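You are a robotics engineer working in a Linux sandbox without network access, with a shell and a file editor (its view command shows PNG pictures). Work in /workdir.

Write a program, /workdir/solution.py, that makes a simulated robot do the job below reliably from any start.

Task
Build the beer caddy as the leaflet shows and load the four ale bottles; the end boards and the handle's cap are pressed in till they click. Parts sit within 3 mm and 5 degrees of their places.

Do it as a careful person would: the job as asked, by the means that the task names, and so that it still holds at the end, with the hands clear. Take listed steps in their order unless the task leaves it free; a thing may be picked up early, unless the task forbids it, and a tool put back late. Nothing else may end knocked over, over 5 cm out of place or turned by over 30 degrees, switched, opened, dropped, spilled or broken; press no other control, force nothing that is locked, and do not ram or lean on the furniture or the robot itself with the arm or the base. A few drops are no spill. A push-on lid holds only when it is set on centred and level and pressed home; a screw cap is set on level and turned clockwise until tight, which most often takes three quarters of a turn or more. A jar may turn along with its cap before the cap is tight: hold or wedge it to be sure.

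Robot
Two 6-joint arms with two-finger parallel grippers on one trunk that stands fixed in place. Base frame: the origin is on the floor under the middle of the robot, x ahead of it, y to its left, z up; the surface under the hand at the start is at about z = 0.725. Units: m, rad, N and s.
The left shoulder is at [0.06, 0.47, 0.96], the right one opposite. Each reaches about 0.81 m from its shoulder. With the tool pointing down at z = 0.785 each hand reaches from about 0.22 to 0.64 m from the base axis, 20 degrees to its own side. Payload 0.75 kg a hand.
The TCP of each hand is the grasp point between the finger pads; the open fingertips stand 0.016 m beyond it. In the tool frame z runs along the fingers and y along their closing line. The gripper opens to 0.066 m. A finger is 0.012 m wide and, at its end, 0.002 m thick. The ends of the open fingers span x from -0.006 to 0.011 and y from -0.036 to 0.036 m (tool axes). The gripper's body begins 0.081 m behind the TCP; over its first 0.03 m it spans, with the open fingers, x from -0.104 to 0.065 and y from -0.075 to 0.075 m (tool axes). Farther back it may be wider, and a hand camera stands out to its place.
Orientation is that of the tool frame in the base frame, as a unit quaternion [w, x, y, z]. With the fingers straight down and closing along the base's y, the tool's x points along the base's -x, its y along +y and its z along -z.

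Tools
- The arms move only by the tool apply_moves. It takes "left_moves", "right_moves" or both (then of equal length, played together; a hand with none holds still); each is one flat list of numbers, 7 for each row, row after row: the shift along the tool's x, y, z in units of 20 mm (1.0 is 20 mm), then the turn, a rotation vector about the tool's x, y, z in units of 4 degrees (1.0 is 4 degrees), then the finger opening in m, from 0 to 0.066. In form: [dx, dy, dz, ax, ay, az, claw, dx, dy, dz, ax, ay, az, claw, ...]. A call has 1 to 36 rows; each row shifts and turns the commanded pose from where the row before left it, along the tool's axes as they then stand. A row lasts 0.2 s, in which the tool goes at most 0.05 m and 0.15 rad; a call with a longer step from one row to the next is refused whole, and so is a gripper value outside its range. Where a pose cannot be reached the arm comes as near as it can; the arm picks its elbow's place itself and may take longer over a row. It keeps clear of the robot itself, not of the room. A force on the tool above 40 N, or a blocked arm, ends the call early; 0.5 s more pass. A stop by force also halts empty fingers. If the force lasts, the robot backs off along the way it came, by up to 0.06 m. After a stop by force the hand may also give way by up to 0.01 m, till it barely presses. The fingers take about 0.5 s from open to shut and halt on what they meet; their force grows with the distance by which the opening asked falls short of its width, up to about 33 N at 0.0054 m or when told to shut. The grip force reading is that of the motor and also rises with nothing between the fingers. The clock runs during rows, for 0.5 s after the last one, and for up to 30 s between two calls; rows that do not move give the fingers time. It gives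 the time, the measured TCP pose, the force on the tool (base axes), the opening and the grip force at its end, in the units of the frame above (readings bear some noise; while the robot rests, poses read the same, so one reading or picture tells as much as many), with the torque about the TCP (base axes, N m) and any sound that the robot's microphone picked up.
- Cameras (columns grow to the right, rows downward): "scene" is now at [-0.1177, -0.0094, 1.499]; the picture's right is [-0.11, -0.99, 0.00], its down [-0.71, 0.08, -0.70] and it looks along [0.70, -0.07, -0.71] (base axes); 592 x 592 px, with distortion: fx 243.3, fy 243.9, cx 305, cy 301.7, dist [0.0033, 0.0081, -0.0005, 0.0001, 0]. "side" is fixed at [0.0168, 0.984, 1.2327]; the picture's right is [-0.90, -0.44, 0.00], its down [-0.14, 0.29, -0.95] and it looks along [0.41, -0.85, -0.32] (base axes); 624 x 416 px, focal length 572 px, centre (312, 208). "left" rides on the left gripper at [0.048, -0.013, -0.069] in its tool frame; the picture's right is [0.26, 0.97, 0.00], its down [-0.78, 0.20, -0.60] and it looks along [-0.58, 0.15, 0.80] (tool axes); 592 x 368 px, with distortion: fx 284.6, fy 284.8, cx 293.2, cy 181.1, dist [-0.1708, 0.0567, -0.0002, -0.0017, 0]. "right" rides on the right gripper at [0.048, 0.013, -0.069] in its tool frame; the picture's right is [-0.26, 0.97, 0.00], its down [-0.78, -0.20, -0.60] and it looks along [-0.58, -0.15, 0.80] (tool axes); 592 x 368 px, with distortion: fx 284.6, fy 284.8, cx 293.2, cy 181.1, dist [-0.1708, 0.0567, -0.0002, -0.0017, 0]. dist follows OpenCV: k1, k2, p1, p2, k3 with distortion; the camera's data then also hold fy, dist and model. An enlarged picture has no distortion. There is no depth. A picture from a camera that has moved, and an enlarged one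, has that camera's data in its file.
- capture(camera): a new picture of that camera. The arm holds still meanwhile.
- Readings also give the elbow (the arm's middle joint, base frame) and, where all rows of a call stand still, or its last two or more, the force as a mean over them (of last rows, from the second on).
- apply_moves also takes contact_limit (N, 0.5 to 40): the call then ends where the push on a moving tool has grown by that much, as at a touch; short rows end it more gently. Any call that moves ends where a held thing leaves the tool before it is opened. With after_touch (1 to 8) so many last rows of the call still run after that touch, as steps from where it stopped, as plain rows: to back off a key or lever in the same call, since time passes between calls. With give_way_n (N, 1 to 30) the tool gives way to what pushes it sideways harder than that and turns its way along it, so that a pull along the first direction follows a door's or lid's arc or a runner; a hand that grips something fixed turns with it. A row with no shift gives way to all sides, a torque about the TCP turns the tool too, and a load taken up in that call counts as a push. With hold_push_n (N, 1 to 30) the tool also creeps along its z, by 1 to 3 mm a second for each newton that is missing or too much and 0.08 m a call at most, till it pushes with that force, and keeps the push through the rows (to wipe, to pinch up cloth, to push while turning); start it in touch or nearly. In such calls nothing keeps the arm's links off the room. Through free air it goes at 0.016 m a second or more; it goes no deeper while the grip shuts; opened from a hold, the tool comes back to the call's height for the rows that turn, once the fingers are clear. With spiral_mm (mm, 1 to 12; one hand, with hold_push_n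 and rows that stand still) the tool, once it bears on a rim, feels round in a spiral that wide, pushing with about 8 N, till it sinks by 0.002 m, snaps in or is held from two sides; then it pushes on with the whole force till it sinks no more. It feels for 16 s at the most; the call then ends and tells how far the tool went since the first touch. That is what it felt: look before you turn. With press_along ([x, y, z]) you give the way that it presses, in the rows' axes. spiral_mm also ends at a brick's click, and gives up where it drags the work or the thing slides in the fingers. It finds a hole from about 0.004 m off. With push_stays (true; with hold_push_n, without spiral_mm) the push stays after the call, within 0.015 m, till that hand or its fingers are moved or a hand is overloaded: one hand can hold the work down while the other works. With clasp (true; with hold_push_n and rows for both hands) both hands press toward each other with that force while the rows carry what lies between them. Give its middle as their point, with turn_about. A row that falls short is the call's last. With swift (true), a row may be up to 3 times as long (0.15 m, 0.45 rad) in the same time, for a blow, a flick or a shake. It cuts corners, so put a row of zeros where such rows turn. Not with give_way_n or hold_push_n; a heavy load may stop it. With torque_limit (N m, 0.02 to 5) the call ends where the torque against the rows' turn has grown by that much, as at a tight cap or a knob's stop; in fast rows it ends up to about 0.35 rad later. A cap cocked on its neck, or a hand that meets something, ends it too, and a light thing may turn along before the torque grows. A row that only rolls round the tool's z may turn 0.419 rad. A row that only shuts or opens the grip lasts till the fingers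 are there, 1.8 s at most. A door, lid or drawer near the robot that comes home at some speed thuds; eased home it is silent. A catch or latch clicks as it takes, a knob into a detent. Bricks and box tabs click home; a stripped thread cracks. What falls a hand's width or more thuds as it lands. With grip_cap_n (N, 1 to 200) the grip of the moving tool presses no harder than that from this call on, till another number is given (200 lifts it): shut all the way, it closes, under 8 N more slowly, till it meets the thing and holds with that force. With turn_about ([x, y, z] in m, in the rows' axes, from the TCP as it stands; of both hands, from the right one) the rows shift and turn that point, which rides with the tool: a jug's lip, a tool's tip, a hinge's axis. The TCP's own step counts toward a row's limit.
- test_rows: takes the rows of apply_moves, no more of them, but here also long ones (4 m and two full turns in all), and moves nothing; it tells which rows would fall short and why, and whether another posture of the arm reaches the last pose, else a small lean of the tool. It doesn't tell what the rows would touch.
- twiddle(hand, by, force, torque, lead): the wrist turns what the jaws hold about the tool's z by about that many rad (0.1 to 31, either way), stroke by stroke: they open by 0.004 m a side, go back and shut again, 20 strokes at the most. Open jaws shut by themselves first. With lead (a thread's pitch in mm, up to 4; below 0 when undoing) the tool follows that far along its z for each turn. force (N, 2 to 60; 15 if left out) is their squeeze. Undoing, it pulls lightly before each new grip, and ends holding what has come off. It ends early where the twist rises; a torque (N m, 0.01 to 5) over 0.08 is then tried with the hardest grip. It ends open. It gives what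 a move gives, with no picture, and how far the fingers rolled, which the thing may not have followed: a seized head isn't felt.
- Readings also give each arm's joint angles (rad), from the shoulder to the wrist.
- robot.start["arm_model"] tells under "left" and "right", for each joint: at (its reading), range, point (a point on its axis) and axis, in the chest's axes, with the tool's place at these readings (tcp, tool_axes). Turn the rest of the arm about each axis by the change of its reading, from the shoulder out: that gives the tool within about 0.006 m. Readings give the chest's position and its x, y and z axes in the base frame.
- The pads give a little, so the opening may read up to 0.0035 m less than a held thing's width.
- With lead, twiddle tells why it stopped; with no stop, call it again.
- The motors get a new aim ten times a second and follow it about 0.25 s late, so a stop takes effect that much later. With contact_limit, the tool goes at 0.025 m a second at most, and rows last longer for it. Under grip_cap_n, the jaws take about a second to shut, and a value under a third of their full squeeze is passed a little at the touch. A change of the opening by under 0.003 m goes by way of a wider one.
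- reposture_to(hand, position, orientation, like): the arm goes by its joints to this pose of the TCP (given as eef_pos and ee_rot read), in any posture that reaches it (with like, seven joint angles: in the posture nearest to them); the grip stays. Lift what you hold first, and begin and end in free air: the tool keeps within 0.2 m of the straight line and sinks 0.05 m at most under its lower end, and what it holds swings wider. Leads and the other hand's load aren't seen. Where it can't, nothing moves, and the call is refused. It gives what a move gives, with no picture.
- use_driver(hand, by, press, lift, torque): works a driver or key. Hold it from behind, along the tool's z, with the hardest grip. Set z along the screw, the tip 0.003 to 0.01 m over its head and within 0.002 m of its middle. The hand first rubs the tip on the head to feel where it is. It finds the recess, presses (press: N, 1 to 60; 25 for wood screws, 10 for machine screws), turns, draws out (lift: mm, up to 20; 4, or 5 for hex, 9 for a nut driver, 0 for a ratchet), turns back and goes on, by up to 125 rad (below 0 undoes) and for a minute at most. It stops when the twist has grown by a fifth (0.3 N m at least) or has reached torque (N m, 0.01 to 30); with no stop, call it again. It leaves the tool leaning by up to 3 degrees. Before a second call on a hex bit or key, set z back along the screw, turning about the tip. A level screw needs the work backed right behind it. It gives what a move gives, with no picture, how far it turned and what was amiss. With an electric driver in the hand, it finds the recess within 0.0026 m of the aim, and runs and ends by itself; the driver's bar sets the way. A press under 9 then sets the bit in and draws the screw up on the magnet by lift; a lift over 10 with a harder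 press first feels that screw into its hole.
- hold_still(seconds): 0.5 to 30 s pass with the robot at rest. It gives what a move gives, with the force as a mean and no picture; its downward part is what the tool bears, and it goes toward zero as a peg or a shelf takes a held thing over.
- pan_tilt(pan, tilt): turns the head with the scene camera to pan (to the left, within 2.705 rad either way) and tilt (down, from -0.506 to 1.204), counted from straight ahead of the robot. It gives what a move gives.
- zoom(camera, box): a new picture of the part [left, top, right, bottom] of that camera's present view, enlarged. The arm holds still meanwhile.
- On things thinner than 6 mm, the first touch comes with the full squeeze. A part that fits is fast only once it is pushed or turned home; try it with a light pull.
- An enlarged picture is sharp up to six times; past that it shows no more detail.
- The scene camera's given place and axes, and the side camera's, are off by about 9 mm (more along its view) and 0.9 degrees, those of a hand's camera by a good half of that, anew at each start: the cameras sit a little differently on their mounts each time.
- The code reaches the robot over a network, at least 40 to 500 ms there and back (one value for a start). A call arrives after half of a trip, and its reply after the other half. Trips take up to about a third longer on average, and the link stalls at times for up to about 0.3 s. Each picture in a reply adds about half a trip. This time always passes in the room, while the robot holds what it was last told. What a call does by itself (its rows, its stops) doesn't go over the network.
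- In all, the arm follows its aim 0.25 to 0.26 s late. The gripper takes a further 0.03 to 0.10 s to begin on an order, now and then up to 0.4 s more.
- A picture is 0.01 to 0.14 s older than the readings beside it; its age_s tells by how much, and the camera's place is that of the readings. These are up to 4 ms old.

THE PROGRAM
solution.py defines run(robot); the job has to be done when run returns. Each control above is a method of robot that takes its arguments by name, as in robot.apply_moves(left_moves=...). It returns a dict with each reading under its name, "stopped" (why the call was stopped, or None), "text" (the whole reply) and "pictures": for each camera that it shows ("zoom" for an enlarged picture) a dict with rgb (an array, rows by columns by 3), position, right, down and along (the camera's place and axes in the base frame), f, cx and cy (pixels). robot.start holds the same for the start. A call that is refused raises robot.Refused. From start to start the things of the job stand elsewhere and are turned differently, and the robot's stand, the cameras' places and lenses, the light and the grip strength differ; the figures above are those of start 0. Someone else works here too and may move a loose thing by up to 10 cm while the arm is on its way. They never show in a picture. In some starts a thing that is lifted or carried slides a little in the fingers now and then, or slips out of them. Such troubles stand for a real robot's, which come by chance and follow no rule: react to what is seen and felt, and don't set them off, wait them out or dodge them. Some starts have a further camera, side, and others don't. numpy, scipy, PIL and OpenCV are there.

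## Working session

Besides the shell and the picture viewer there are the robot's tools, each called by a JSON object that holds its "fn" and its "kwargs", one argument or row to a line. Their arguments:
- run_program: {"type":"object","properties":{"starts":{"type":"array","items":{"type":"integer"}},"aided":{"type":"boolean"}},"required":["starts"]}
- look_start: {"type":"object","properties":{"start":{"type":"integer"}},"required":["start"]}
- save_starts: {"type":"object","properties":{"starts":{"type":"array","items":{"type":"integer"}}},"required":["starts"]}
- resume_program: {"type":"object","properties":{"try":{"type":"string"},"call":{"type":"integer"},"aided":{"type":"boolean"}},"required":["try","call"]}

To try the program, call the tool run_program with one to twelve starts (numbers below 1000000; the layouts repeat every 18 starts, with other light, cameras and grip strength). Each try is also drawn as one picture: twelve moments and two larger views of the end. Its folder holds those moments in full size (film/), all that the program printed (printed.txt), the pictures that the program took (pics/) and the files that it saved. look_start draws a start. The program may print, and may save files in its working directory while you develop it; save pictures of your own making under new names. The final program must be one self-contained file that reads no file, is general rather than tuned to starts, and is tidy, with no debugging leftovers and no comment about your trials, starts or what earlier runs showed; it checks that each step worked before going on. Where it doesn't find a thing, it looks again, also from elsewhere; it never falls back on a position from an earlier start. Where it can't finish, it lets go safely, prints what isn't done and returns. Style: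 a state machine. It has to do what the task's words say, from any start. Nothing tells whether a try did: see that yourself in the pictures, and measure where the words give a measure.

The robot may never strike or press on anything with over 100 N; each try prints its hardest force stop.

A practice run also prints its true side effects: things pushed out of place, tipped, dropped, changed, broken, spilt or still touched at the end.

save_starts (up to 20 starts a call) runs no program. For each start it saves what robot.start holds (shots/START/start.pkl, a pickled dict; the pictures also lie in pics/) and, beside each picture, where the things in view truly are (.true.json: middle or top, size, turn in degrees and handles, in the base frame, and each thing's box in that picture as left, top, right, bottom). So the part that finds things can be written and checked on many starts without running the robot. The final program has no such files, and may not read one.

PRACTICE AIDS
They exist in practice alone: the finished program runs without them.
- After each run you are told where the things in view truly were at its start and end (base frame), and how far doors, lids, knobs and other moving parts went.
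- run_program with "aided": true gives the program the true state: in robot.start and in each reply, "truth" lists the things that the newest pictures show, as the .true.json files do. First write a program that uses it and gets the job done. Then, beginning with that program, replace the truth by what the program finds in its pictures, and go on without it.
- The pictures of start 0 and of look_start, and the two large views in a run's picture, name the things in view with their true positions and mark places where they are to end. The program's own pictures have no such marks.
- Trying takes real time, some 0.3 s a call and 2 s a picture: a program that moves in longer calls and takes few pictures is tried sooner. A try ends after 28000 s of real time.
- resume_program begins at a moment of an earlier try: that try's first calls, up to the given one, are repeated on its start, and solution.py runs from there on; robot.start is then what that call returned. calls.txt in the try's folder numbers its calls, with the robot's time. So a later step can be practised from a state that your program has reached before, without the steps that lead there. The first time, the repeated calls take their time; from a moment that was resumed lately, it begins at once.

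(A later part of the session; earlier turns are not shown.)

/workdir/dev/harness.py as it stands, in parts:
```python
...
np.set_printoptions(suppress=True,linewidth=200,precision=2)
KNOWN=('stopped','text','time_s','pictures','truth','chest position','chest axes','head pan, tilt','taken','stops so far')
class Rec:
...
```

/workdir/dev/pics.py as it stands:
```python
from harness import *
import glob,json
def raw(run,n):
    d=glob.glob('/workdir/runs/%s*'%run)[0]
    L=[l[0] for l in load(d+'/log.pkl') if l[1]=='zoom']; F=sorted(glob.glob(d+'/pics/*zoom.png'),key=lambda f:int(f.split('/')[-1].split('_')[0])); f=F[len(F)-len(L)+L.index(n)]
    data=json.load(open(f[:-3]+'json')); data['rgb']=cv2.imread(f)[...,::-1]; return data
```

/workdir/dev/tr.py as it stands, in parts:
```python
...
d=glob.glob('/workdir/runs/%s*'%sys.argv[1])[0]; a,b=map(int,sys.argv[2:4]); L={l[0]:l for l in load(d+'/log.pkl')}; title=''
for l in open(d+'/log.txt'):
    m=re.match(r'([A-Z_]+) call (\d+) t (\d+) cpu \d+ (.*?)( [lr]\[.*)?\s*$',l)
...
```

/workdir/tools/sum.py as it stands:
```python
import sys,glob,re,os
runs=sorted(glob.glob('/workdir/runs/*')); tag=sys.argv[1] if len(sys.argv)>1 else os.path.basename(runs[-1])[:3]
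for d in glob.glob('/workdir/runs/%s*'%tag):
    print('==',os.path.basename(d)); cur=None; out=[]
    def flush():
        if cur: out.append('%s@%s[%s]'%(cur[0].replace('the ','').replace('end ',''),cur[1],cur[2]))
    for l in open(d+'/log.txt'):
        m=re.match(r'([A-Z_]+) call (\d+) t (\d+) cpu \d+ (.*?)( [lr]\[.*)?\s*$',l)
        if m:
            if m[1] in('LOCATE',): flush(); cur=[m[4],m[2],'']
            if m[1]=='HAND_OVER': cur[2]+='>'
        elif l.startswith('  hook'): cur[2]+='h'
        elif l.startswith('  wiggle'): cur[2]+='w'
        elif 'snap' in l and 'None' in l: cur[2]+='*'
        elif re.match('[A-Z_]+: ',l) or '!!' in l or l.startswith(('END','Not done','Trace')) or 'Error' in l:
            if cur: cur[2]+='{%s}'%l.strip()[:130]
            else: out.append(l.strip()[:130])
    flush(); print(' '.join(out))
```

```bash
cd /workdir; cat src/j_skill.py | head -260
```

```text
# ---------------------------------------------------------------- moving one part

HANDLE_SEAT = pose(rot(np.pi / 2 * X), (0, 0.0905, 0.195))
CAP_ON_HANDLE = shift(0.181 * Z)


class Transfer:
    """Takes one part to its berth; this plain kind sets it down on the bench.

    A depth is the part's distance from its seat along OUT. PROBES are the points that lead the way in.
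    """

    OUT, ENTRY, PROBES = Z, None, [ZERO]
    TOLERANCE, PLAY, CLICKS = 3 * MM, 1, False

    def __init__(self, scene, title, part, host, seat):
        self.scene, self.title, self.part, self.host, self.seat = scene, title, part, host, seat
        self.berth = Berth(host, seat @ SYMMETRIES[part.name], list(np.array(self.entry()) * MM))
        self.cost, self.holds, self.cameras = np.inf, [], []
        self.lead, self.out = np.mean(self.PROBES, 0), np.array(self.OUT)
        self.origin, self.clicks, self.begun = part.world(), scene.clicks, False

    def entry(self):
        return self.ENTRY or [LIFTS[self.part.name] / MM * Z, ZERO]

    def way_back(self):
        back = Transfer(self.scene, None, self.part, None, self.origin)
        back.origin = self.origin
        return back

    @property
    def arm(self):
        return self.scene.holder(self.part)

    def lies_flat(self):
        return not self.arm and self.part.name in GRIPS_WHEN_FLAT and abs(self.part.tilt() - np.pi / 2) < 30 * DEG

    def plan(self, ignore=()):
        agreed = [hold.at for hold in self.holds[1:]]
        grips = self.arm.grips if self.arm else (GRIPS_WHEN_FLAT if self.lies_flat() else GRIPS)[self.part.name]
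        plan = Planner(self.scene, self.part, self.berth, self.lift(), ignore, agreed).best(grips)
        if plan:
            self.cost, self.holds, self.seat = plan.cost, plan.holds, plan.seat
        return bool(plan)

    def close_on(self, hold):
        """Goes to the part, makes sure that it is still there and shuts the fingers on it."""
        scene, part, arm = self.scene, self.part, hold.arm
        part.relabel(hold.at)
        expected, ready = part.middle(), hold.grip @ shift(-hold.kind.back * Z)
        arm.grips, arm.claw = hold.kind, hold.kind.opening
        arm.travel(part.world() @ ready)
        scene.unsettle(part, 1, 0.5)
        if not any(scene.look(camera, part).all() for camera in (arm.camera, *scene.fixed)):
            raise Setback(f"the {part.name} is no longer seen where it was")
        if norm(part.middle() - expected) > 0.015:
            raise Setback(f"the {part.name} has moved")
        arm.settle(part.world() @ ready)
        arm.glide(part.world() @ hold.grip)
        if arm.miss(part.world() @ hold.grip) > 2.5 * MM:
            arm.glide(part.world() @ hold.grip)
        arm.grip(0)
        if not arm.has_hold():
            raise Setback(f"the fingers shut to {arm.width / MM:.0f} mm, not on the {part.name}")

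    def seize(self, arm):
        self.part.attach(arm.tool)
        self.part.loosen(spread_of((1.5, 2, 1.5), 2.5), inv(self.part.T))
        arm.held, self.begun = self.part, True

    def grasp(self):
        arm = self.holds[0].arm
        self.scene.other(arm).retire()
        self.close_on(self.holds[0])
        self.origin = self.part.world()
        self.seize(arm)
        arm.glide(shift(self.lift()) @ arm.pose_at(arm.aim), pace=0.006)
        self.check_hold()
        self.scene.look(arm.camera, self.part)

    def hoist(self):
        """Takes a heavy part that lies flat by its top and draws that up, so that the part swings upright."""
        scene, part, grips = self.scene, self.part, GRIPS_WHEN_FLAT[self.part.name]
        top, poses = part.world()[:3, 2] * grips.poses[0, 2, 3], part.world() @ SYMMETRIES[part.name]
        swing = part.tilt() * unit(np.cross(top, Z))
        arc = [rot(share * swing) @ top - top + 0.04 * share ** 6 * Z for share in np.linspace(0, 1, 7)]
        berth = Berth(None, poses[np.argsort(np.abs(poses[:, 2, 0]))[:2]], arc[::-1])
        hold = Planner(scene, part, berth).easiest(scene.arms, grips)
        scene.other(hold.arm).retire()
        self.close_on(hold)
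        self.seize(hold.arm)
        start = self.arm.pose_at(self.arm.aim)
        self.play(*(self.arm.stroke(shift(by) @ start, pace=0.008, dwell=0) for by in arc[1:]))
        self.check_hold()
        part.reset(self.arm.tool, turn(swing @ start[:3, :3], 0.008 * Z) @ part.T, spread_of(2, 1))
        self.reassess()

    def reassess(self):
        """Measures anew how the part sits in the fingers."""
        self.scene.unsettle(self.part, 4, 5)
        self.scene.look(self.arm.camera, self.part)
        self.scene.view(self.scene.other(self.arm), self.part)

    def check_hold(self):
        if not self.arm.has_hold():
            raise Setback(f"the {self.part.name} has left the fingers")

    def hand_over(self):
        scene, giver, hold = self.scene, self.arm, self.holds[1]
        hold.arm.retire()
        giver.travel(giver.bringing(hold.at))
        self.check_hold()
        scene.unsettle(self.part, 2, 2)
        scene.look(giver.camera, self.part)
        if not scene.view(hold.arm, self.part).all():
            raise Setback(f"the {self.part.name} isn't seen in the {giver.side} hand")
        self.close_on(hold)
        self.seize(hold.arm)
        giver.let_go()
        giver.back_off(giver.grips.back)
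        giver.retire()
        self.check_hold()
        scene.look(hold.arm.camera, self.part)

    def carry(self):
        scene, arm = self.scene, self.arm
        scene.other(arm).retire()
        arm.travel(arm.bringing(self.berth.gate(self.seat)))
        self.check_hold()
        self.enlist(arm)
        scene.unsettle(self.part, 2, 2)

    def enlist(self, *arms):
        """Picks the cameras that watch the fitting."""
        parts, focus = [part for part in (self.host, self.part) if part], apply(self.part.world(), self.lead)
        self.cameras = [arm.camera for arm in arms] + self.scene.witnesses(parts, focus)

    def post_lookout(self):
        """Sends the free hand to where its camera sees the part against the caddy."""
        scene, arm, free = self.scene, self.arm, self.scene.other(self.arm)
        arm.bound_for = [arm.posture(arm.bringing(self.berth.world(self.seat, by))) for by in self.berth.entry]
        try:
            free.claw = OPEN
            focus = apply(self.part.world(), self.lead)
            free.travel(scene.vantage(free, (self.host, self.part), focus, distances=(0.2, 0.45), heights=(10, 70)))
            self.enlist(free, arm)
        finally:
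            arm.bound_for = []

    def watch(self):
        """Measures the held part against the caddy."""
        self.check_hold()
        self.scene.unsettle(self.part, 0.8, 0.8)
        self.scene.unsettle(self.host, 0.5, 0.2)
        seen = np.zeros(2, bool)
        for camera in self.cameras:
            seen |= self.scene.look(camera, self.host, self.part, steady=seen.all())
        if not seen.all() and self.scene.other(self.arm).camera in self.cameras:
            raise Setback(f"the {self.part.name if seen[0] else 'caddy'} isn't seen where it was")

    def offsets(self):
        """Where the probes are from their seats, in the host's axes."""
        return apply(self.part.seen_from(self.host), self.PROBES) - apply(self.seat, self.PROBES)

    def depth(self):
        return (self.offsets() @ self.out).max()

    def goal(self, depth, aside=ZERO, lean=ZERO):
        """The tool's pose that holds the part at this depth, set aside and leaning about its lead."""
        leaning = turn(lean, apply(self.seat, self.lead)) @ self.seat
        return self.arm.bringing(self.berth.world(leaning, depth * self.out + aside))

    def hover(self, depth, within, aside=ZERO, lean=ZERO):
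        """Lines the part up in free air."""
        for _ in range(4):
            self.arm.settle(self.goal(depth, aside, lean))
            self.watch()
            if np.abs((self.offsets() - depth * self.out - aside) / within).max() < MM:
                break

    def bear(self, depth, force, aside=ZERO, lean=ZERO, drag=ZERO, dwell=2):
        """Rows that take the part to a depth and press it on with force, and sideways with drag."""
        axes, lead = self.berth.axes()[:3, :3], apply(self.part.T, self.lead)
        return self.arm.stroke(self.goal(depth, aside, lean), (ZERO, -force * axes @ self.out), (lead, axes @ drag),
                               pace=0.003 if force else 0.005, dwell=dwell)

    def play(self, *strokes):
        self.scene.play({self.arm: sum(strokes, [])})

    def approach(self, *depths, aside=ZERO, lean=ZERO):
        """Takes the part through these depths, where nothing is in its way."""
        self.play(*(self.bear(depth, 0, aside, lean) for depth in depths))
        self.arm.allow_for_lag()
        self.watch()

    def hook(self, gate, forces, start, end, lean):
        """Sets the part on the rim at depth gate, draws it from start to end so that it drops in, and rights it."""
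        (touch, press), way = forces, unit(end - start)
        self.play(self.bear(gate, touch, start, lean), self.bear(gate - MM, touch, end, lean, 0.35 * touch * way))
        self.play(self.bear(gate - MM, (touch + press) / 2, drag=0.25 * touch * way), self.bear(gate - 3 * MM, press))

    def wiggle(self, depth, force, ways, reach):
        """Rows that rub the part to and fro on what stops it."""
        return sum([self.bear(depth, force, sign * reach * way, drag=0.3 * force * sign * way, dwell=0)
                    for way in ways for sign in (1, -1)], []) + self.bear(depth, force)

    def is_past(self, gate):
        self.watch()
        return self.depth() < gate - 2 * MM

    def rub_in(self, gate, force, ways, attempts):
        """Rubs the part about till it is past a narrow place at depth gate; tells whether it is."""
        for attempt in range(attempts):
            if self.is_past(gate):
                return True
            spin = rot(0.6 * attempt * self.out * (len(ways) > 2))
            self.play(self.wiggle(min(self.depth(), gate + 2 * MM) - 2 * MM, force, np.array(ways) @ spin,
                                  (1 + 0.5 * attempt) * MM))
        return self.is_past(gate)

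    def pass_gate(self, gate, force, ways):
        self.play(self.bear(gate - 5 * MM, 0), self.bear(gate - 3 * MM, force / 2))
        if not self.rub_in(gate, force, ways, 6):
            raise Setback(f"the {self.part.name} doesn't go in")

    def has_clicked(self):
        return self.CLICKS and self.scene.clicks > self.clicks

    def press_home(self):
        """Presses harder and harder till there is a click."""
        for force in (5, 8, 11, 15, 20):
            if not self.has_clicked():
                self.play(self.bear(0, force, dwell=3))
        self.play(self.bear(0, WEIGHTS[self.part.name]))
        if not self.has_clicked():
            raise Setback(f"the {self.part.name} didn't click")

    def fit(self):
        for camera in self.cameras:
            self.scene.look(camera, self.part)
        self.arm.settle(self.goal(LIFTS[self.part.name] - 0.016))
        self.play(self.bear(0, WEIGHTS[self.part.name] + 0.5))

    def release(self):
        arm = self.arm
        self.part.attach(self.host)
        self.part.loosen(spread_of(1.5, 1.5))
        arm.let_go()
        if self.host is None:
            self.part.pin(None, self.seat, spread_of((50, 50, 0.2), (0.05, 0.05, 30)))
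        arm.back_off(arm.grips.back)
        return arm

    def way_out(self):
        """The shift that takes the part back along its way in; None if it isn't on that way."""
        offset = apply(inv(self.berth.axes()), self.part.middle()) - apply(self.seat, self.part.shape.middle())
        depth, last = offset @ self.out, np.max(np.array(self.berth.entry) @ self.out)
        if depth < last - 0.005 and norm(offset - depth * self.out) < 0.025:
            return self.berth.axes()[:3, :3] @ self.out * (last - depth)
        return None
```

```bash
cd /workdir; cat src/j_skill.py | tail -n +261
```

```text
    def lift(self):
        """The shift that frees the part; one that leans is drawn out along itself."""
        up = self.part.world()[:3, 2] if 8 * DEG < self.part.tilt() < 50 * DEG else Z
        return LIFTS[self.part.name] * up / up[2] if self.way_out() is None else self.way_out()

    def withdraw(self):
        if self.way_out() is not None:
            with contextlib.suppress(Setback):
                self.arm.glide(shift(self.way_out()) @ self.arm.tool.world())

    def stand_clear(self):
        """After a setback, opens and draws back each hand that has shut on nothing."""
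        for arm in self.scene.arms:
            if arm.held and not arm.has_hold():
                self.part.attach(None)
                self.part.loosen(spread_of(10, 5), shift(self.part.shape.middle()))
                arm.held = None
            if not arm.held and arm.claw <= POKES.opening:
                if not arm.claw:
                    arm.let_go()
                arm.claw = max(arm.claw, 0.02)
                arm.back_off(0.04)

    def is_seated(self):
        """A part that is all the way in is held in line by its seat, so only its depth is judged finely."""
        self.part.relabel(self.berth.world(self.seat))
        tilt = twist_of(inv(self.seat) @ self.part.seen_from(self.host))[3:] * self.part.measurable[3:]
        return (self.depth() < self.TOLERANCE and np.abs(self.offsets()).max() < 12 * MM and norm(tilt) < 8 * DEG
                and self.has_clicked() == self.CLICKS)

    def check(self, arm):
        """Tells from a fresh view whether the part sits in its place."""
        parts, tried = [part for part in (self.host, self.part) if part], []
        for _ in range(3):
            if self.scene.view(arm, *parts, unlike=tried).all() and self.is_seated():
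                if self.host:
                    self.part.reset(self.host, self.seat, spread_of(self.PLAY, 0.3))
                return True
            tried.append(arm.q)
        return False


class BoardFitting(Transfer):
    """The slot is barely wider than the board: one edge goes in first and is slid up to the wall."""

    ENTRY, PROBES = [40 * Z, ZERO], [0.04 * X, -0.04 * X]
    PLAY, CLICKS, RIM = 0.3, True, 13 * MM

    def fit(self):
        self.post_lookout()
        self.watch()
        way = Y if self.arm is self.scene.left else -Y
        lean = 6 * DEG * np.cross(Z, way)
        for start, end in ((-2, 0.7), (-2.5, 1.5), (-3, 0), (-2, 2)):
            self.hover(self.RIM + 6 * MM, (1.2, 1.2, 3), start * MM * way, lean)
            self.hook(self.RIM, (2, 4), start * MM * way, end * MM * way, lean)
            if self.rub_in(self.RIM - 0.5 * MM, 3, [X, Y], 2):
                return self.press_home()
            self.arm.glide(self.goal(self.RIM + 10 * MM))
        raise Setback("the board doesn't go into its slot")


class SlatFitting(Transfer):
    """The slat has to enter the boards' notches, and then its own notches have to take the boards."""

    ENTRY, PROBES = [65 * Z, ZERO], [0.082 * Y, -0.082 * Y]
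    TOLERANCE, PLAY = 2 * MM, 0.6

    def fit(self):
        self.post_lookout()
        self.watch()
        self.hover(0.045, (1.2, 1.5, 3))
        self.pass_gate(0.0387, 2.5, [Y, X])
        self.pass_gate(0.0183, 2.5, [X, Y])
        self.pass_gate(0.0035, 3.5, [X, Y])


class Prop:
    """The left hand's shut fingertips behind the handle's head."""

    def __init__(self, scene, handle):
        self.scene, self.arm, self.handle, self.base = scene, scene.left, handle, handle.parent
        berth = Berth(self.base, HANDLE_SEAT @ SYMMETRIES["handle"], [0.04 * Y, ZERO])
        hold = Planner(scene, handle, berth).easiest([self.arm], POKES)
        self.touch = hold.at @ hold.grip
        self.arm.claw = POKES.opening
        self.arm.travel(self.pose(self.proud() + 0.03))
        self.arm.settle(self.pose(self.proud() + 0.012))

    def proud(self):
        return self.handle.T[1, 3] - HANDLE_SEAT[1, 3]

    def pose(self, proud):
        return self.base.world() @ shift(proud * Y) @ self.touch

    def bear(self, force):
        """Rows that hold the head at the board against this force."""
        return self.arm.stroke(self.pose(-MM), (ZERO, -force * self.base.world()[:3, 1]), pace=0.003)

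    def push_home(self):
        self.scene.play({self.arm: self.bear(1)})
        self.handle.loosen(spread_of((1, 1, 10), 0.5))
        self.handle.relabel(self.base.world() @ HANDLE_SEAT)
        self.handle.pin(self.base, HANDLE_SEAT, spread_of((1, 1, 2), (0.3, 0.3, 90)))
        self.arm.back_off(POKES.back)


class HandleFitting(Transfer):
    """The rod is threaded through both holes; the last stretch is pushed with the fingertips."""

    OUT, ENTRY, PROBES = Y, [218 * Y, 100 * Y, 8.5 * Y], [0.18 * Z]
    NEAR_HOLE, FAR_HOLE = 178.1 * MM, 14.1 * MM

    def goal(self, depth, aside=ZERO, lean=ZERO):
        """The rod is set aside by swinging it, since at the far hole it already lies in the near one."""
        return super().goal(depth, aside, lean + np.cross(aside, Y) / 0.158)

    def fit(self):
        self.post_lookout()
        self.watch()
        self.thread(self.NEAR_HOLE, 7 * DEG)
        for depth in (0.13, 0.08):
            self.play(self.bear(depth, 0))
            if not self.is_past(depth + 0.015):
                raise Setback("the handle binds in the first hole")
        self.thread(self.FAR_HOLE, 0)

    def thread(self, gate, tilt):
        """Puts the thin tip into a hole and then hooks in the rod's shoulder, which meets the board at depth gate."""
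        trim = ZERO
        for way in (-Z, -Z, X, -Z, -X, Z) * 2:
            lean, start = tilt * np.cross(Y, way), (-1.2 if tilt else -2) * MM * way
            if tilt and self.depth() > gate + 11 * MM:
                self.play(self.bear(gate + 26 * MM, 0, lean=lean))
                self.hover(gate + 24 * MM, (2, 4, 2), lean=lean)
            elif self.depth() > gate + 11 * MM:
                self.play(self.bear(gate + 20 * MM, 0, trim))
                self.watch()
            else:
                self.play(self.bear(gate + 9 * MM, 0, trim, lean))
            self.play(self.bear(gate + 4 * MM, 0, trim, lean))
            inside = self.is_past(gate + 13 * MM)
            trim = np.clip(trim - 0.5 * self.offsets()[0] * (X + Z), -4 * MM, 4 * MM)
            if inside:
                self.hook(gate, (0.6, 1), trim + start, trim - start, lean)
                if self.is_past(gate):
                    return
                if self.depth() < gate - 0.8 * MM:
                    self.play(self.bear(gate - 5 * MM, 1))
                    if self.is_past(gate):
                        return
        raise Setback("the handle doesn't go through the hole")

    def release(self):
        arm = super().release()
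        self.scene.look(arm.camera, self.host, self.part)
        Prop(self.scene, self.part).push_home()
        return arm


class CapFitting(Transfer):
    """The right hand presses the cap on while the left one backs the handle's head."""

    OUT, ENTRY = -Y, [-40 * Y, ZERO]
    TOLERANCE, CLICKS, TIP = 6 * MM, True, 13 * MM
    prop, push = None, 0

    def bear(self, depth, force, *more, **options):
        self.push = force
        return super().bear(depth, force, *more, **options)

    def play(self, *strokes):
        self.scene.play({self.arm: sum(strokes, []), self.prop.arm: self.prop.bear(self.push)})

    def fit(self):
        for way in (-Z, X, Z, -X):
            lean = -10 * DEG * np.cross(self.out, way)
            self.post_lookout()
            self.watch()
            self.hover(self.TIP + 9 * MM, (1.2, 3, 1.2), -2 * MM * way, lean)
            self.prop = Prop(self.scene, self.scene.named("handle")[0])
            self.enlist(self.arm)
            self.hook(self.TIP, (1, 2), -2 * MM * way, MM * way, lean)
            if self.rub_in(self.TIP - MM, 2, round_about(Y), 1):
                return self.press_home()
            self.play(self.bear(self.TIP + 10 * MM, 0))
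            self.prop.push_home()
        raise Setback("the cap doesn't go onto the handle")

    def release(self):
        arm = super().release()
        self.part.reset(self.prop.handle, CAP_ON_HANDLE, spread_of(0.5, 1))
        self.prop.push_home()
        return arm


def round_about(axis):
    return np.array([rot(k * np.pi / 3 * axis) @ X for k in range(3)])


class BottleFitting(Transfer):
    """The bottle comes in over the slat and goes down between it and the handle.

    It swings freely between the fingers, so its foot is hooked into the pocket along their closing line.
    """

    TOLERANCE, RIM = 5 * MM, 14 * MM

    def entry(self):
        return [(40 * np.sign(self.seat[0, 3]), 0, 114), 107 * Z, 50 * Z, ZERO]

    def fit(self):
        outward = np.sign(self.seat[0, 3]) * X
        self.post_lookout()
        self.watch()
        self.hover(0.112, (4, 4, 6), 14 * MM * outward)
        self.approach(0.104)
        self.pass_gate(0.093, 1, [X])
        way = unit(self.arm.tool.seen_from(self.host)[:3, 1] * (X + Y))
        way = -way if way @ outward > 0 else way
        lean = 3 * DEG * np.cross(Z, way)
        for start, end in ((-3, 2), (-5, 3), (-3, 4)):
            self.approach(self.RIM + 20 * MM, self.RIM + 7 * MM, aside=start * MM * way, lean=lean)
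            self.hook(self.RIM, (1.5, 2.5), start * MM * way, end * MM * way, lean)
            if self.rub_in(self.RIM - 2 * MM, 1.5, round_about(Z), 3):
                return self.play(self.bear(0, WEIGHTS["bottle"]))
        raise Setback("the bottle doesn't go into its pocket")
```

```bash
cd /workdir; sed -i "s/'taken','stops so far')/'taken','stops so far','hardest press of base, trunk or arm so far')/" dev/harness.py; sed -i "s/    for l in open(d+'\/log.txt'):/    for l in open(d+'\/log.txt'):\n        if \"None {'hardest press\" in l: continue/" tools/sum.py; grep -v "None {'hardest press of base" runs/045_start99/log.txt | grep -v "^   fit" | awk '/GRASP call 366/{f=1} f{print; n++} n>48{exit}' | cut -c1-200; cat tools/pm.py; cat dev/tr.py
```

```text
GRASP call 366 t 834 cpu 42 the handle's cap r[ 0 -6 19] z[ 0.2 -0.2 -0.9][ 1.   0.6  1.9 -0.5  0.8 -1.1]
      see 368 right cap ok 0.98/62/z1 moved 0.4 mm 0.0 deg
  grip right 372 0 -> 28.5
      see 374 right cap ok 0.90/62/z1 moved 2.4 mm 0.5 deg
PLAN call 374 t 854 cpu 42 the handle's cap 
CARRY call 374 t 854 cpu 42 the handle's cap 
FIT call 375 t 862 cpu 42 the handle's cap 
      see 377 left base ok 0.87/981/z2 moved 0.3 mm 0.1 deg
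      see 377 left cap ok 0.71/89/z2 0.71/89/z1 0.76/85/z1 moved 1.5 mm 2.9 deg
      see 378 right base ok 0.84/58/z1 0.83/60/z1 moved 0.6 mm 0.1 deg
      see 378 right cap ok 0.82/82/z3 moved 1.0 mm 1.5 deg
      see 379 scene base ok 0.91/1591/z3 moved 0.1 mm 0.1 deg
      see 379 scene cap ok 0.86/91/z2 moved 0.3 mm 0.7 deg
  watch 379 off [ -0.6 -39.8   4.7] rot [-0.3 -0.3  1. ] doubt [0.1 0.2 0.3] caddy [359.  52.] 0.6
      see 382 left base ok 0.87/999/z2 moved 0.3 mm 0.1 deg
      see 382 left cap ok 0.64/84/z1 0.66/83/z1 0.89/72/z2 moved 0.4 mm 10.3 deg
      see 383 right base ok 0.89/139/z1 moved 0.8 mm 0.1 deg
      see 383 right cap ok 0.67/94/z3 0.78/91/z2 moved 1.3 mm 2.3 deg
      see 384 scene base ok 0.93/1593/z1 moved 0.2 mm 0.1 deg
      see 384 scene cap ok 0.69/72/z2 0.71/74/z2 moved 0.6 mm 1.2 deg
  watch 384 off [  2.4 -23.2   0.6] rot [-16.5  -0.9  -6.9] doubt [0.3 0.6 0.6] caddy [359.1  52. ] 0.7
      see 386 left base ok 0.87/1010/z2 moved 0.1 mm 0.1 deg
      see 386 left cap ok 0.81/84/z2 moved 1.7 mm 0.7 deg
      see 387 right base ok 0.92/54/z1 moved 0.6 mm 0.1 deg
      see 387 right cap ok 0.68/88/z2 0.78/86/z1 moved 0.7 mm 0.2 deg
      see 388 scene base ok 0.94/1592/z1 moved 0.1 mm 0.0 deg
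      see 388 scene cap ok 0.61/66/z1 0.64/66/z1 moved 0.6 mm 0.8 deg
  watch 388 off [  0.2 -23.1   2.3] rot [-11.7   0.   -0.1] doubt [0.3 0.5 0.5] caddy [359.  52.] 0.7
   !! call 392 t 909.4 None {'the right wrist leant on something, up to 35 N': '', 'hardest press of base, trunk or arm so far': '35 N'}
  hook 392 [0. 0. 2.] [-0. -0. -1.]
      see 393 right base NO 0.25/62/z3 0.33/63/z1 0.37/108/z3 moved 0.0 mm 0.0 deg
      see 393 right cap ok 0.73/89/z1 0.77/91/z1 moved 1.0 mm 1.8 deg
      see 394 scene base NO 0.35/1249/z5 0.38/1243/z2 0.37/1294/z2 moved 0.0 mm 0.0 deg
      see 394 scene cap ok 0.55/82/z2 0.58/87/z2 0.54/83/z2 moved 1.2 mm 3.8 deg
  watch 394 off [  7.4 -10.5  29.6] rot [ 7.1 -3.1  2. ] doubt [0.8 0.6 1.3] caddy [359.  52.] 0.7
  wiggle 8.5 2 1.0
   !! call 395 t 918.9 None {'the right wrist leant on something, up to 34 N': '', 'hardest press of base, trunk or arm so far': '35 N'}
   !! call 396 t 920.7 None {'the right wrist leant on something, up to 19 N': '', 'hardest press of base, trunk or arm so far': '35 N'}
      see 397 right base NO 0.32/60/z1 0.34/83/z4 0.42/82/z1 moved 0.0 mm 0.0 deg
      see 397 right cap ok 0.87/75/z1 moved 0.4 mm 0.4 deg
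      see 398 scene base NO 0.41/1234/z3 0.42/1237/z1 0.43/1259/z2 moved 0.0 mm 0.0 deg
      see 398 scene cap NO 0.37/65/z1 0.33/57/z2 0.49/63/z2 moved 0.0 mm 0.0 deg
  watch 398 off [ 2.8 -6.7 13.1] rot [ 1.4 -1.6 -0.1] doubt [1.  0.5 1. ] caddy [359.  52.] 0.7
   !! call 399 t 925.5 None {'the right wrist leant on something, up to 21 N': '', 'hardest press of base, trunk or arm so far': '35 N'}
   !! call 400 t 928.3 None {'the right wrist leant on something, up to 22 N': '', 'hardest press of base, trunk or arm so far': '35 N'}
   !! call 401 t 931.1 None {'the right wrist leant on something, up to 22 N': '', 'heard': 'snap', 'hardest press of base, trunk or arm so far': '35 N'}
   !! call 402 t 935.3 None {'the right wrist leant on something, up to 21 N': '', 'hardest press of base, trunk or arm so far': '35 N'}
RELEASE call 402 t 935 cpu 45 the handle's cap 
   !! call 403 t 937.3 None {'the right wrist leant on something, up to 16 N': '', 'heard': 'pop', 'hardest press of base, trunk or arm so far': '35 N'}
"""montage of raw pictures (or overlays with ov) of a run: run cols scale calls..."""
import sys,os; sys.path.insert(0,'/workdir/dev')
from pics import *
run,cols,w=sys.argv[1],int(sys.argv[2]),int(sys.argv[3]); ims=[]
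for c in sys.argv[4:]:
    f=glob.glob('/workdir/runs/%s*/ov/%03d.jpg'%(run,abs(int(c))))
    im=cv2.imread(f[0]) if f and int(c)>0 else np.ascontiguousarray(raw(run,abs(int(c)))['rgb'][...,::-1])
    h=int(w*.7); s=min(w/im.shape[1],h/im.shape[0]); im=cv2.resize(im,None,fx=s,fy=s,interpolation=cv2.INTER_AREA)[:h,:w]
    o=np.zeros((h,w,3),np.uint8); o[:im.shape[0],:im.shape[1]]=im; cv2.putText(o,c,(3,14),0,.5,(0,255,255)); ims.append(o)
ims+=[ims[0]*0]*(-len(ims)%cols); cv2.imwrite('/tmp/m.png',np.vstack([np.hstack(ims[i:i+cols]) for i in range(0,len(ims),cols)]))
"""watch lines with the true offsets: run from to"""
from harness import *
import glob
d=glob.glob('/workdir/runs/%s*'%sys.argv[1])[0]; a,b=map(int,sys.argv[2:4]); L={l[0]:l for l in load(d+'/log.pkl')}; title=''
for l in open(d+'/log.txt'):
    m=re.match(r'([A-Z_]+) call (\d+) t (\d+) cpu \d+ (.*?)( [lr]\[.*)?\s*$',l)
    if m: title=m[4]; n=int(m[2])
    if l.startswith('  watch'): n=int(l.split()[1])
    if not a<=n<=b: continue
    if l.startswith('  watch'):
        _,name,_,seat=[x for x in LEAFLET if x[0]==title][0]; tr=[t for k in range(n-3,n+1) for t in L[k][3].get('truth') or []]
        B=[t for t in tr if t['name']=='caddy base'][-1]; R=rot(((B['yaw']+180)%180-90)*DEG*Z); want=apply(seat,SHAPES[name].middle())
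        c=min([t for t in tr if name in t['name'].split()],key=lambda t:norm((R.T@(np.array(t['centre'])-B['centre'])+.011*Z-want)*[1,1,.1])); r=[L[k][3] for k in range(n-5,n) if L[k][1]!='zoom'][-1]
        side='left' if r['left_grasp_force']>10 else 'right'
        print(re.sub(r'\s+',' ',l[:l.index('doubt')])[7:],'true',((R.T@(np.array(c['centre'])-B['centre'])+.011*Z-want)*1e3).round().astype(int),c['tilt'],'F',r[side+'_ft_force'])
    elif re.match('  (wiggle|hook)|[A-Z_]+:|GRASP|HAND_OVER',l): print(l.strip()[:140],end=' ' if l[0]==' ' else '\n')
```

```bash
cd /workdir; cat src/b_shapes.py
```

```text
# ---------------------------------------------------------------- shapes of the kit (drawn in mm)

class Shape:
    """Edges to match in pictures, convex hulls that hide and block, and balls that fill it."""

    def __init__(self, bevel=0.0, pitch=3.0):
        self.bevel, self.pitch = bevel, pitch
        self.edges, self.limbs = np.zeros((0, 14)), np.zeros((0, 5))
        self.hulls, self.corners, self.balls = [], np.zeros((0, 3)), np.zeros((0, 4))
        self.features = 0

    def _stations(self, length):
        self.features += 2
        count = max(1, int(length / self.pitch + 0.4321))
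        return (np.arange(count) + 0.5) / count

    def _edge(self, points, tangent, face, flank, bevel):
        columns = [np.broadcast_to(v, points.shape) for v in (points * MM, tangent, face, flank)]
        rest = np.tile([bevel * MM, self.features], (len(points), 1))
        self.edges = np.vstack([self.edges, np.hstack(columns + [rest])])

    def line(self, a, b, face, flank=None):
        """A straight edge between two faces, or a mark on one."""
        a, b = np.array(a, float), np.array(b, float)
        points = a + np.outer(self._stations(norm(b - a)), b - a)
        if flank is None:
            self._edge(points, unit(b - a), face, face, 0)
        else:
            self._edge(points, unit(b - a), face, flank, self.bevel)

    def ring(self, centre, radius, face, rim=False, bevel=0.0):
        """A circle on a face; a rim is seen from the side too, a band (no face) only from there."""
        axis = face if np.any(face) else Z
        a = 2 * np.pi * self._stations(2 * np.pi * radius)
        out = np.outer(np.cos(a), X) + np.outer(np.sin(a), np.cross(axis, X))
        self._edge(centre + radius * out, np.cross(axis, out), face, out if rim else face, bevel)

    def outline(self, polygon, u, v, half, origin=(0, 0, 0)):
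        """All edges of a plate whose outline runs counter-clockwise in the plane (u, v)."""
        w = np.cross(u, v)
        corners = origin + np.array(polygon) @ [u, v]
        following = np.roll(corners, -1, axis=0)
        flanks = np.cross(unit(following - corners), w)
        for i, (a, b) in enumerate(zip(corners, following)):
            for face in (w, -w):
                self.line(a + half * face, b + half * face, face, flanks[i])
            if np.cross(flanks[i - 1], flanks[i]) @ w > 0.6:
                self.line(a - half * w, a + half * w, flanks[i - 1], flanks[i])

    def limb(self, z0, r0, z1, r1):
        """The silhouette of a cone about z."""
        t = self._stations(np.hypot(z1 - z0, r1 - r0))
        rest = np.tile([*unit([z1 - z0, r0 - r1]), self.features], (len(t), 1))
        rows = np.c_[(z0 + t * (z1 - z0)) * MM, (r0 + t * (r1 - r0)) * MM, rest]
        self.limbs = np.vstack([self.limbs, rows])

    def solid(self, corners):
        corners = np.array(corners, float) * MM
        self.corners = np.vstack([self.corners, corners])
        self.hulls.append(np.unique(ConvexHull(corners).equations.round(6), axis=0))

    def slab(self, polygon, u, v, half, origin=(0, 0, 0)):
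        middle = origin + np.array(polygon) @ [u, v]
        self.solid(np.vstack([middle + half * np.cross(u, v), middle - half * np.cross(u, v)]))

    def box(self, xs, ys, zs):
        self.solid(list(itertools.product(xs, ys, zs)))

    def drum(self, *profile):
        angles = np.arange(12) * np.pi / 6
        self.solid([(r * np.cos(a), r * np.sin(a), z) for z, r in profile for a in angles])

    def beads(self, a, b, radius, end_radius=None):
        a, b = np.r_[a, radius], np.r_[b, end_radius or radius]
        count = int(norm((b - a)[:3]) / max(min(a[3], b[3]), 9)) + 2
        self.balls = np.vstack([self.balls, np.linspace(a, b, count) * MM])

    def middle(self):
        return (self.corners.min(0) + self.corners.max(0)) / 2

    def samples(self, eye, stride=1):
        """Points, tangents and feature numbers of the edges as seen from eye, and which face it."""
        point, tangent, face, flank, bevel, feature = np.split(self.edges[::stride], [3, 6, 9, 12, 13], 1)
        view = unit(eye - point)
        lit = np.c_[(view * face).sum(1), (view * flank).sum(1)]
        ridge, grazing = unit(face + flank), unit(np.cross(tangent, view))
        grazing *= np.sign((grazing * ridge).sum(1, keepdims=True))
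        bulge = np.where(lit.min(1, keepdims=True) > 0, ridge, grazing)
        parts = [(point + bevel * (bulge - face - flank), tangent, feature[:, 0], lit.max(1) > 0.02)]
        z, r, out, up, feature = self.limbs[::stride].T
        cosine = (out * r - up * (eye[2] - z)) / (out * np.hypot(eye[0], eye[1]) + 1e-12)
        for side in (0, 1):
            a = np.arctan2(eye[1], eye[0]) + (2 * side - 1) * np.arccos(np.clip(cosine, -1, 1))
            radial = np.c_[np.cos(a), np.sin(a)]
            parts.append((np.c_[r[:, None] * radial, z], np.c_[-up[:, None] * radial, out],
                          feature + side, np.abs(cosine) < 0.95))
        return [np.concatenate(column) for column in zip(*parts)]


def mirrored(half):
    return half + [(-a, b) for a, b in reversed(half)]


DIM = dict(base_bevel=0, base_foot=.6, bw=95.1, bl=100.2,
           board_bevel=0, ten=39.6, tenh=13.7, bow=94.4, sh=92.7, nin=73.4, nout=83.9, nz=72.3, kx=28.8, kz=170.4, tz=185.5, tr=23.3, hz=186, hr=8.65, bt=6,
           slat_bevel=1.3, sl=99.7, sin=75.4, sout=88.6, snz=20, sh2=40, st=4.1,
           rack_bevel=0, rx=125.1, ry=98.5, rh=6.8, rack_foot=.7,
           rr=8, rl=180.6, tipr=5.1, tipl=193.8, hdr=14.85, hdl=9.9, hdl2=12.95, hdr2=11.9, cr=14.8, ch=20, cb=7, cfoot=1,
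           capr=13.4, capz=206.7, bor=30.2, s0=27.9, s1=16.7, n0=13.7, n1=12, lab0=20, lab1=100.8)


def base_shape(d):
    shape = Shape(d.base_bevel)
    shape.outline(mirrored([(d.bw, -d.bl), (d.bw, d.bl)]), X, Y, 11 - d.base_foot / 2, (11 + d.base_foot / 2) * Z)
    for side in (1, -1):
        slot = [(a, 82 * side + b, 22) for a, b in mirrored([(40.3, -6.3), (40.3, 6.3)])]
        for i in range(4):
            shape.line(slot[i - 1], slot[i], Z)
        for row in (41, -41):
            shape.ring((row, 35 * side, 22), 31, Z)
        shape.beads((-86, 91 * side, 11), (86, 91 * side, 11), 11)
        shape.beads((86 * side, -91, 11), (86 * side, 91, 11), 11)
    shape.box((-95, 95), (-100, 100), (0, 22))
    return shape


def board_shape(d):
    shape = Shape(d.board_bevel)
    crown = [(d.kx, d.kz)] + [(d.tr * np.cos(a), d.tz + d.tr * np.sin(a))
                              for a in np.arange(15, 90, 10) * DEG]
    shape.outline(mirrored([(d.ten, 0), (d.ten, d.tenh), (d.bow, d.tenh), (d.bow, d.sh), (d.nout, d.sh), (d.nout, d.nz),
                            (d.nin, d.nz), (d.nin, d.sh)] + crown), X, Z, d.bt)
    for side in (1, -1):
        shape.ring((0, d.bt * side, d.hz), d.hr, side * Y)
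        shape.box((83.4 * side, 95 * side), (-6, 6), (60, 92))
        shape.beads((0, 0, 6), (36 * side, 0, 6), 6)
        shape.beads((45 * side, 0, 19), (91 * side, 0, 19), 6)
        shape.beads((90 * side, 0, 28), (90 * side, 0, 88), 6)
        shape.beads((70 * side, 0, 90), (7 * side, 0, 202), 6)
    shape.beads((0, 0, 20), (0, 0, 190), 6)
    shape.box((-40, 40), (-6, 6), (0, 20))
    shape.box((-95, 95), (-6, 6), (13.5, 72))
    shape.slab(mirrored([(74.2, 60), (74.2, 92), (29, 170)]), X, Z, 6)
    shape.slab(mirrored([(29, 160)] + crown[::2]), X, Z, 6)
    return shape


def slat_shape(d):
    shape = Shape(d.slat_bevel)
    shape.outline(mirrored([(d.sin, 0), (d.sin, d.snz), (d.sout, d.snz), (d.sout, 0), (d.sl, 0), (d.sl, d.sh2)]),
                  Y, Z, d.st)
    shape.box((-4, 4), (-100, 100), (20, 40))
    for ys in ((-100, -88.6), (-75.4, 75.4), (88.6, 100)):
        shape.box((-4, 4), ys, (0, 30))
    for z in (4, 36):
        shape.beads((0, -97, z), (0, 97, z), 4)
    return shape


def rack_shape(d):
    shape = Shape(d.rack_bevel)
    shape.outline(mirrored([(d.rx, -d.ry), (d.rx, d.ry)]), X, Y, (d.rh - d.rack_foot) / 2, (d.rh + d.rack_foot) / 2 * Z)
    shape.box((-125, 125), (-100, 100), (0, 8))
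    for x, half, top in ((-40, 11, 23), (5, 11, 23), (52, 13, 40), (102, 13, 40)):
        shape.box((x - half, x + half), (-36, 36), (0, top))
    for y in (-50, 50):
        shape.box((-110, -80), (y - 6, y + 6), (0, 27))
    return shape


def handle_shape(d):
    shape = Shape(pitch=2.0)
    shape.limb(1, d.rr, 177, d.rr)
    shape.limb(182, d.tipr, 190, d.tipr)
    shape.limb(-9, d.hdr, -1, d.hdr)
    shape.ring(0 * Z, d.hdr, Z, True)
    shape.ring(-d.hdl * Z, d.hdr, -Z, True)
    shape.ring(-d.hdl2 * Z, d.hdr2, -Z, True)
    shape.ring(d.tipl * Z, d.tipr, Z, True, 2)
    shape.drum((-13, 12), (-10, 15), (0, 15))
    shape.drum((-5, 8), (178, 8))
    shape.drum((170, 5), (192, 5))
    shape.beads(-7 * Z, -7 * Z, 16)
    shape.beads(5 * Z, 186 * Z, 8)
    return shape


def cap_shape(d):
    shape = Shape(pitch=1.5)
    shape.limb(1, d.cr, 13, d.cr)
    shape.ring(d.cfoot * Z, d.cr, -Z, True, 0.5)
    shape.ring(d.ch * Z, d.cr, Z, True, d.cb)
    shape.drum((0, 14.7), (13, 14.7), (17.5, 10))
    for side in (1, -1):
        shape.beads((-5, 5 * side, 9), (5, 5 * side, 9), 9)
    return shape


def bottle_shape(d):
    shape = Shape(pitch=2.5)
    shape.limb(22, d.bor, 108, d.bor)
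    shape.limb(122, d.s0, 148, d.s1)
    shape.limb(160, d.n0, 190, d.n1)
    shape.ring(d.capz * Z, d.capr, Z, True, 1.0)
    shape.ring(d.lab1 * Z, d.bor, 0 * Z, True)
    shape.drum((0, 30), (114, 30), (153, 14))
    shape.drum((150, 13), (198, 11.5))
    shape.drum((198, 14.5), (205.5, 12.5))
    shape.beads(30 * Z, 110 * Z, 30)
    shape.beads(130 * Z, 155 * Z, 22, 14)
    shape.beads(170 * Z, 196 * Z, 14)
    for side in (1, -1):
        shape.beads((-20, 10 * side, 8), (20, 10 * side, 8), 8)
        shape.beads((-9, 21 * side, 8), (9, 21 * side, 8), 8)
    return shape


@functools.lru_cache(None)
def finger_shape(opening):
    """Both fingers, in the tool's frame."""
    shape = Shape(pitch=1.0)
    for side in (1, -1):
        def at(x, y, z):
            return np.array([x + 2.7, side * (opening / 2 / MM + y), z])
        shape.line(at(5, 2.8, 16.5), at(11.4, 10.5, -8.5), X)
        shape.line(at(-5, 0.4, 16.5), at(-11.4, 2, -8.5), X)
        shape.line(at(-5, 0.4, 16.5), at(5, 0.4, 16.5), X)
        shape.solid([at(x * s, y, z) for s in (1, -1) for x, y, z in (
            (6.5, -1.2, 18), (6.5, 4, 18), (19, 19, -20), (28, 3, -42), (28, 27, -42),
            (22, 5, -70), (22, 28, -70))])
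        for s in (1, -1):
            shape.beads(at(4 * s, 2, 13), at(8 * s, 6, -8), 3.5, 6)
            shape.beads(at(10 * s, 9, -17), at(16 * s, 15, -42), 8, 12)
        shape.beads(at(-10, 16, -60), at(10, 16, -60), 13)
    return shape


def gripper_shape():
    shape = Shape()
    shape.box((-22, 22), (-78, 78), (-98, -69))
    shape.box((-118, -30), (-23, 23), (-135, -93))
    shape.box((-38, 34), (-34, 34), (-230, -88))
    for side in (1, -1):
        shape.beads((9 * side, -66, -83), (9 * side, 66, -83), 15)
        shape.beads((24 * side, -20, -90), (24 * side, 20, -90), 14)
        shape.beads((-102, 9 * side, -110), (-60, 9 * side, -124), 19)
        shape.beads((53, 13 * side, -78), (53, 13 * side, -78), 14)
    shape.beads((-10, 0, -118), (0, 0, -205), 34, 38)
    return shape


def hand_balls(opening):
    return np.vstack([GRIPPER.balls, finger_shape(round(opening, 3)).balls])


def block_shape(xs, ys, zs):
    shape = Shape()
    shape.box(xs, ys, zs)
    return shape


def room_shape():
    """The bench and what stands round the kit, from the bench's front edge before the rack."""
    shape = Shape()
    shape.box((0, 700), (-1200, 800), (-100, 0))
    shape.slab([(322, 0), (700, 0), (700, 215), (490, 215), (322, 8)], X, Z, 1200)
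    shape.solid(SHELF.corners / MM)
    shape.box((350, 700), (-1200, 800), (330, 460))
    shape.box((45, 330), (130, 800), (0, 47))
    shape.box((0, 330), (-1200, -580), (0, 60))
    shape.box((215, 330), (-1200, -595), (0, 132))
    return shape


def brink_shape():
    """A stretch of the bench's front edge; its balls fill the air before it, where nothing can stand."""
    shape = block_shape((0, 20), (-200, 200), (-20, 0))
    shape.line((0, -200, 0), (0, 200, 0), Z)
    for x in (-30, -150):
        shape.beads((x, -700, 10), (x, 700, 10), 20)
    return shape


def kit_shapes(dims):
    d = type("D", (), dims)
    return dict(brink=brink_shape(), base=base_shape(d), board=board_shape(d), slat=slat_shape(d), rack=rack_shape(d),
                handle=handle_shape(d), cap=cap_shape(d), bottle=bottle_shape(d))


SHAPES = kit_shapes(DIM)
WEIGHTS = dict(base=4.5, board=1.8, slat=0.4, handle=0.4, cap=0.1, bottle=5.0)
SYMMETRIES = dict(brink=turns(1), base=turns(2), board=turns(2), slat=turns(2), rack=turns(1),
                  handle=turns(24), cap=turns(24), bottle=turns(24))
GRIPPER = gripper_shape()
SHELF = block_shape((338, 700), (-1200, 800), (280, 330))
ROOM = room_shape()
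ANYWHERE = block_shape((0, 700), (-1200, 800), (0, 220))
TRUNK = block_shape((-300, 175), (-700, 700), (0, 835))
FOREARM = block_shape((-32, 32), (-36, 36), (-330, 20))


def hidden(hulls, eye, points):
    """Which points lie behind one of the hulls, as seen from eye."""
    planes = np.vstack(hulls)
    starts = np.cumsum([0] + [len(hull) for hull in hulls[:-1]])
    slope = planes[:, :3] @ (points - eye).T
    slope[np.abs(slope) < 1e-12] = 1e-12
    cut = -(planes[:, :3] @ eye + planes[:, 3] + 0.6 * MM)[:, None] / slope
    enter = np.maximum.reduceat(np.where(slope < 0, cut, 0), starts)
    leave = np.minimum.reduceat(np.where(slope > 0, cut, 1), starts)
    return ((enter < leave) & (enter < 1) & (leave > 0)).any(0)


def placed(hulls, T):
    back = inv(T)
    return [hull @ back for hull in hulls]
```

```bash
cd /workdir; python3 tools/pm.py 045_start99 3 520 -388 -394 -398 -386 -393 -397; grep -v "None {'hardest press of base" runs/045_start99/log.txt | grep -v "^   fit" | awk '/RELEASE call 402/{f=1} f{print; n++} n>60{exit}' | cut -c1-160; ls runs/045_start99/film
```

```text
RELEASE call 402 t 935 cpu 45 the handle's cap 
   !! call 403 t 937.3 None {'the right wrist leant on something, up to 16 N': '', 'heard': 'pop', 'hardest press of base, trunk or arm so far': '35 N'}
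  grip right 403 0.048 -> 47.7
   !! call 404 t 940.3 None {'the right wrist leant on something, up to 9 N': '', 'hardest press of base, trunk or arm so far': '35 N'}
CHECK call 406 t 945 cpu 45 the handle's cap 
      see 408 right base ok 0.44/923/z6 0.85/904/z7 0.88/915/z3 moved 14.0 mm 2.0 deg
      see 408 right cap ok 0.75/107/z2 0.74/108/z1 0.79/107/z1 moved 2.6 mm 0.8 deg
  seated? [-0.1  1.8 -3.1  0.1  0.5  0. ]
CHOOSE call 408 t 953 cpu 46 the handle's cap 
LOCATE call 408 t 953 cpu 46 the back left bottle 
      see 409 scene bottle ok 0.81/98/z3 moved 1.8 mm 0.0 deg
      see 409 scene bottle ok 0.65/179/z2 0.66/179/z1 0.68/178/z1 moved 1.0 mm 0.0 deg
      see 409 scene bottle ok 0.85/157/z1 moved 0.3 mm 0.0 deg
      see 409 scene bottle ok 0.75/90/z1 moved 0.4 mm 0.0 deg
      see 412 right bottle ok 0.77/140/z1 moved 1.2 mm 0.0 deg
PLAN call 412 t 965 cpu 47 the back left bottle 
GRASP call 412 t 965 cpu 47 the back left bottle r[  0  -6 199] z[ 0.9  0.  -0.5][ 1.   0.4  1.9 -1.5  0.9 -1.1]
      see 414 right bottle ok 0.76/175/z1 moved 0.9 mm 0.1 deg
  grip right 417 0 -> 26.7
   !! call 418 t 985.6 stopped in row 10 (right hand): the held thing left the tool; the commanded pose is now the measured one {'hardest press of base, trunk o
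GRASP: stopped in row 10 (right hand): the held thing left the tool; the commanded pose is now the measured one
RECOVER call 418 t 986 cpu 47 the back left bottle 
  grip right 420 0.046 -> 45.9
      see 423 right bottle ok 0.72/163/z3 moved 34.9 mm 0.2 deg
      see 426 left base ok 0.86/1008/z3 moved 1.1 mm 0.1 deg
  seated? [203.2 -92.1  -5.6   1.   -0.7  -2.6]
PLAN call 426 t 1009 cpu 48 the back left bottle 
GRASP call 426 t 1009 cpu 48 the back left bottle r[  0  -6 199] z[ 0.9 -0.  -0.5][ 1.   0.4  1.9 -1.5  0.9 -1.1]
      see 430 right bottle ok 0.77/175/z2 moved 0.7 mm 0.5 deg
  grip right 435 0 -> 26.7
      see 437 right bottle ok 0.78/135/z1 moved 1.3 mm 0.5 deg
PLAN call 437 t 1047 cpu 48 the back left bottle 
CARRY call 437 t 1047 cpu 49 the back left bottle 
FIT call 439 t 1060 cpu 49 the back left bottle 
      see 441 left base ok 0.76/1393/z6 0.77/1391/z6 0.76/1397/z6 moved 1.5 mm 0.3 deg
      see 441 left bottle ok 0.67/165/z1 0.67/165/z1 0.69/163/z1 moved 1.8 mm 1.1 deg
      see 442 right base ok 0.89/342/z2 moved 0.6 mm 0.1 deg
      see 442 right bottle ok 0.77/141/z2 moved 0.6 mm 0.3 deg
      see 443 scene base ok 0.89/1213/z2 moved 0.5 mm 0.0 deg
      see 443 scene bottle ok 0.83/115/z2 moved 0.3 mm 0.2 deg
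  watch 443 off [ 40.1  -5.5 117.3] rot [-0.2  0.7 -0.4] doubt [0.3 0.3 0.2] caddy [363.9  39.4] 2.7
      see 446 left base ok 0.81/1177/z2 0.81/1175/z2 0.81/1173/z2 moved 0.2 mm 0.1 deg
      see 446 left bottle ok 0.70/164/z1 moved 0.8 mm 0.2 deg
      see 447 right base ok 0.92/311/z2 moved 0.4 mm 0.2 deg
      see 447 right bottle ok 0.82/140/z2 moved 0.6 mm 0.2 deg
      see 448 scene base ok 0.90/1289/z2 moved 0.2 mm 0.0 deg
      see 448 scene bottle ok 0.91/58/z1 moved 0.1 mm 0.1 deg
  watch 448 off [ 13.3  -0.8 112.8] rot [-0.1 -0.1  0.2] doubt [0.2 0.4 0.1] caddy [363.9  39.4] 2.7
      see 450 left base ok 0.80/1221/z2 0.80/1216/z1 0.80/1222/z1 moved 0.2 mm 0.1 deg
      see 450 left bottle ok 0.73/158/z1 moved 0.7 mm 0.3 deg
      see 451 right base ok 0.90/318/z2 moved 0.5 mm 0.2 deg
      see 451 right bottle ok 0.77/137/z2 moved 0.5 mm 0.2 deg
      see 452 scene base ok 0.89/1301/z2 moved 0.2 mm 0.1 deg
      see 452 scene bottle ok 0.82/48/z2 moved 0.4 mm 0.1 deg
  watch 452 off [  0.4  -2.2 100.1] rot [-0.4  0.3  0. ] doubt [0.2 0.4 0.2] caddy [363.9  39.4] 2.7
      see 454 left base ok 0.82/1254/z1 0.82/1252/z1 0.82/1254/z1 moved 0.2 mm 0.0 deg
      see 454 left bottle ok 0.75/156/z1 moved 0.6 mm 0.4 deg
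      see 455 right base ok 0.89/299/z1 moved 0.3 mm 0.1 deg
      see 455 right bottle ok 0.76/136/z2 moved 0.6 mm 0.3 deg
      see 456 scene base ok 0.91/1298/z1 moved 0.2 mm 0.0 deg
      see 456 scene bottle ok 0.72/42/z2 moved 0.3 mm 0.0 deg
00_0s.png
01_44s.png
02_104s.png
03_166s.png
04_243s.png
05_383s.png
06_536s.png
07_829s.png
08_972s.png
09_1138s.png
10_1404s.png
11_1639s.png
```

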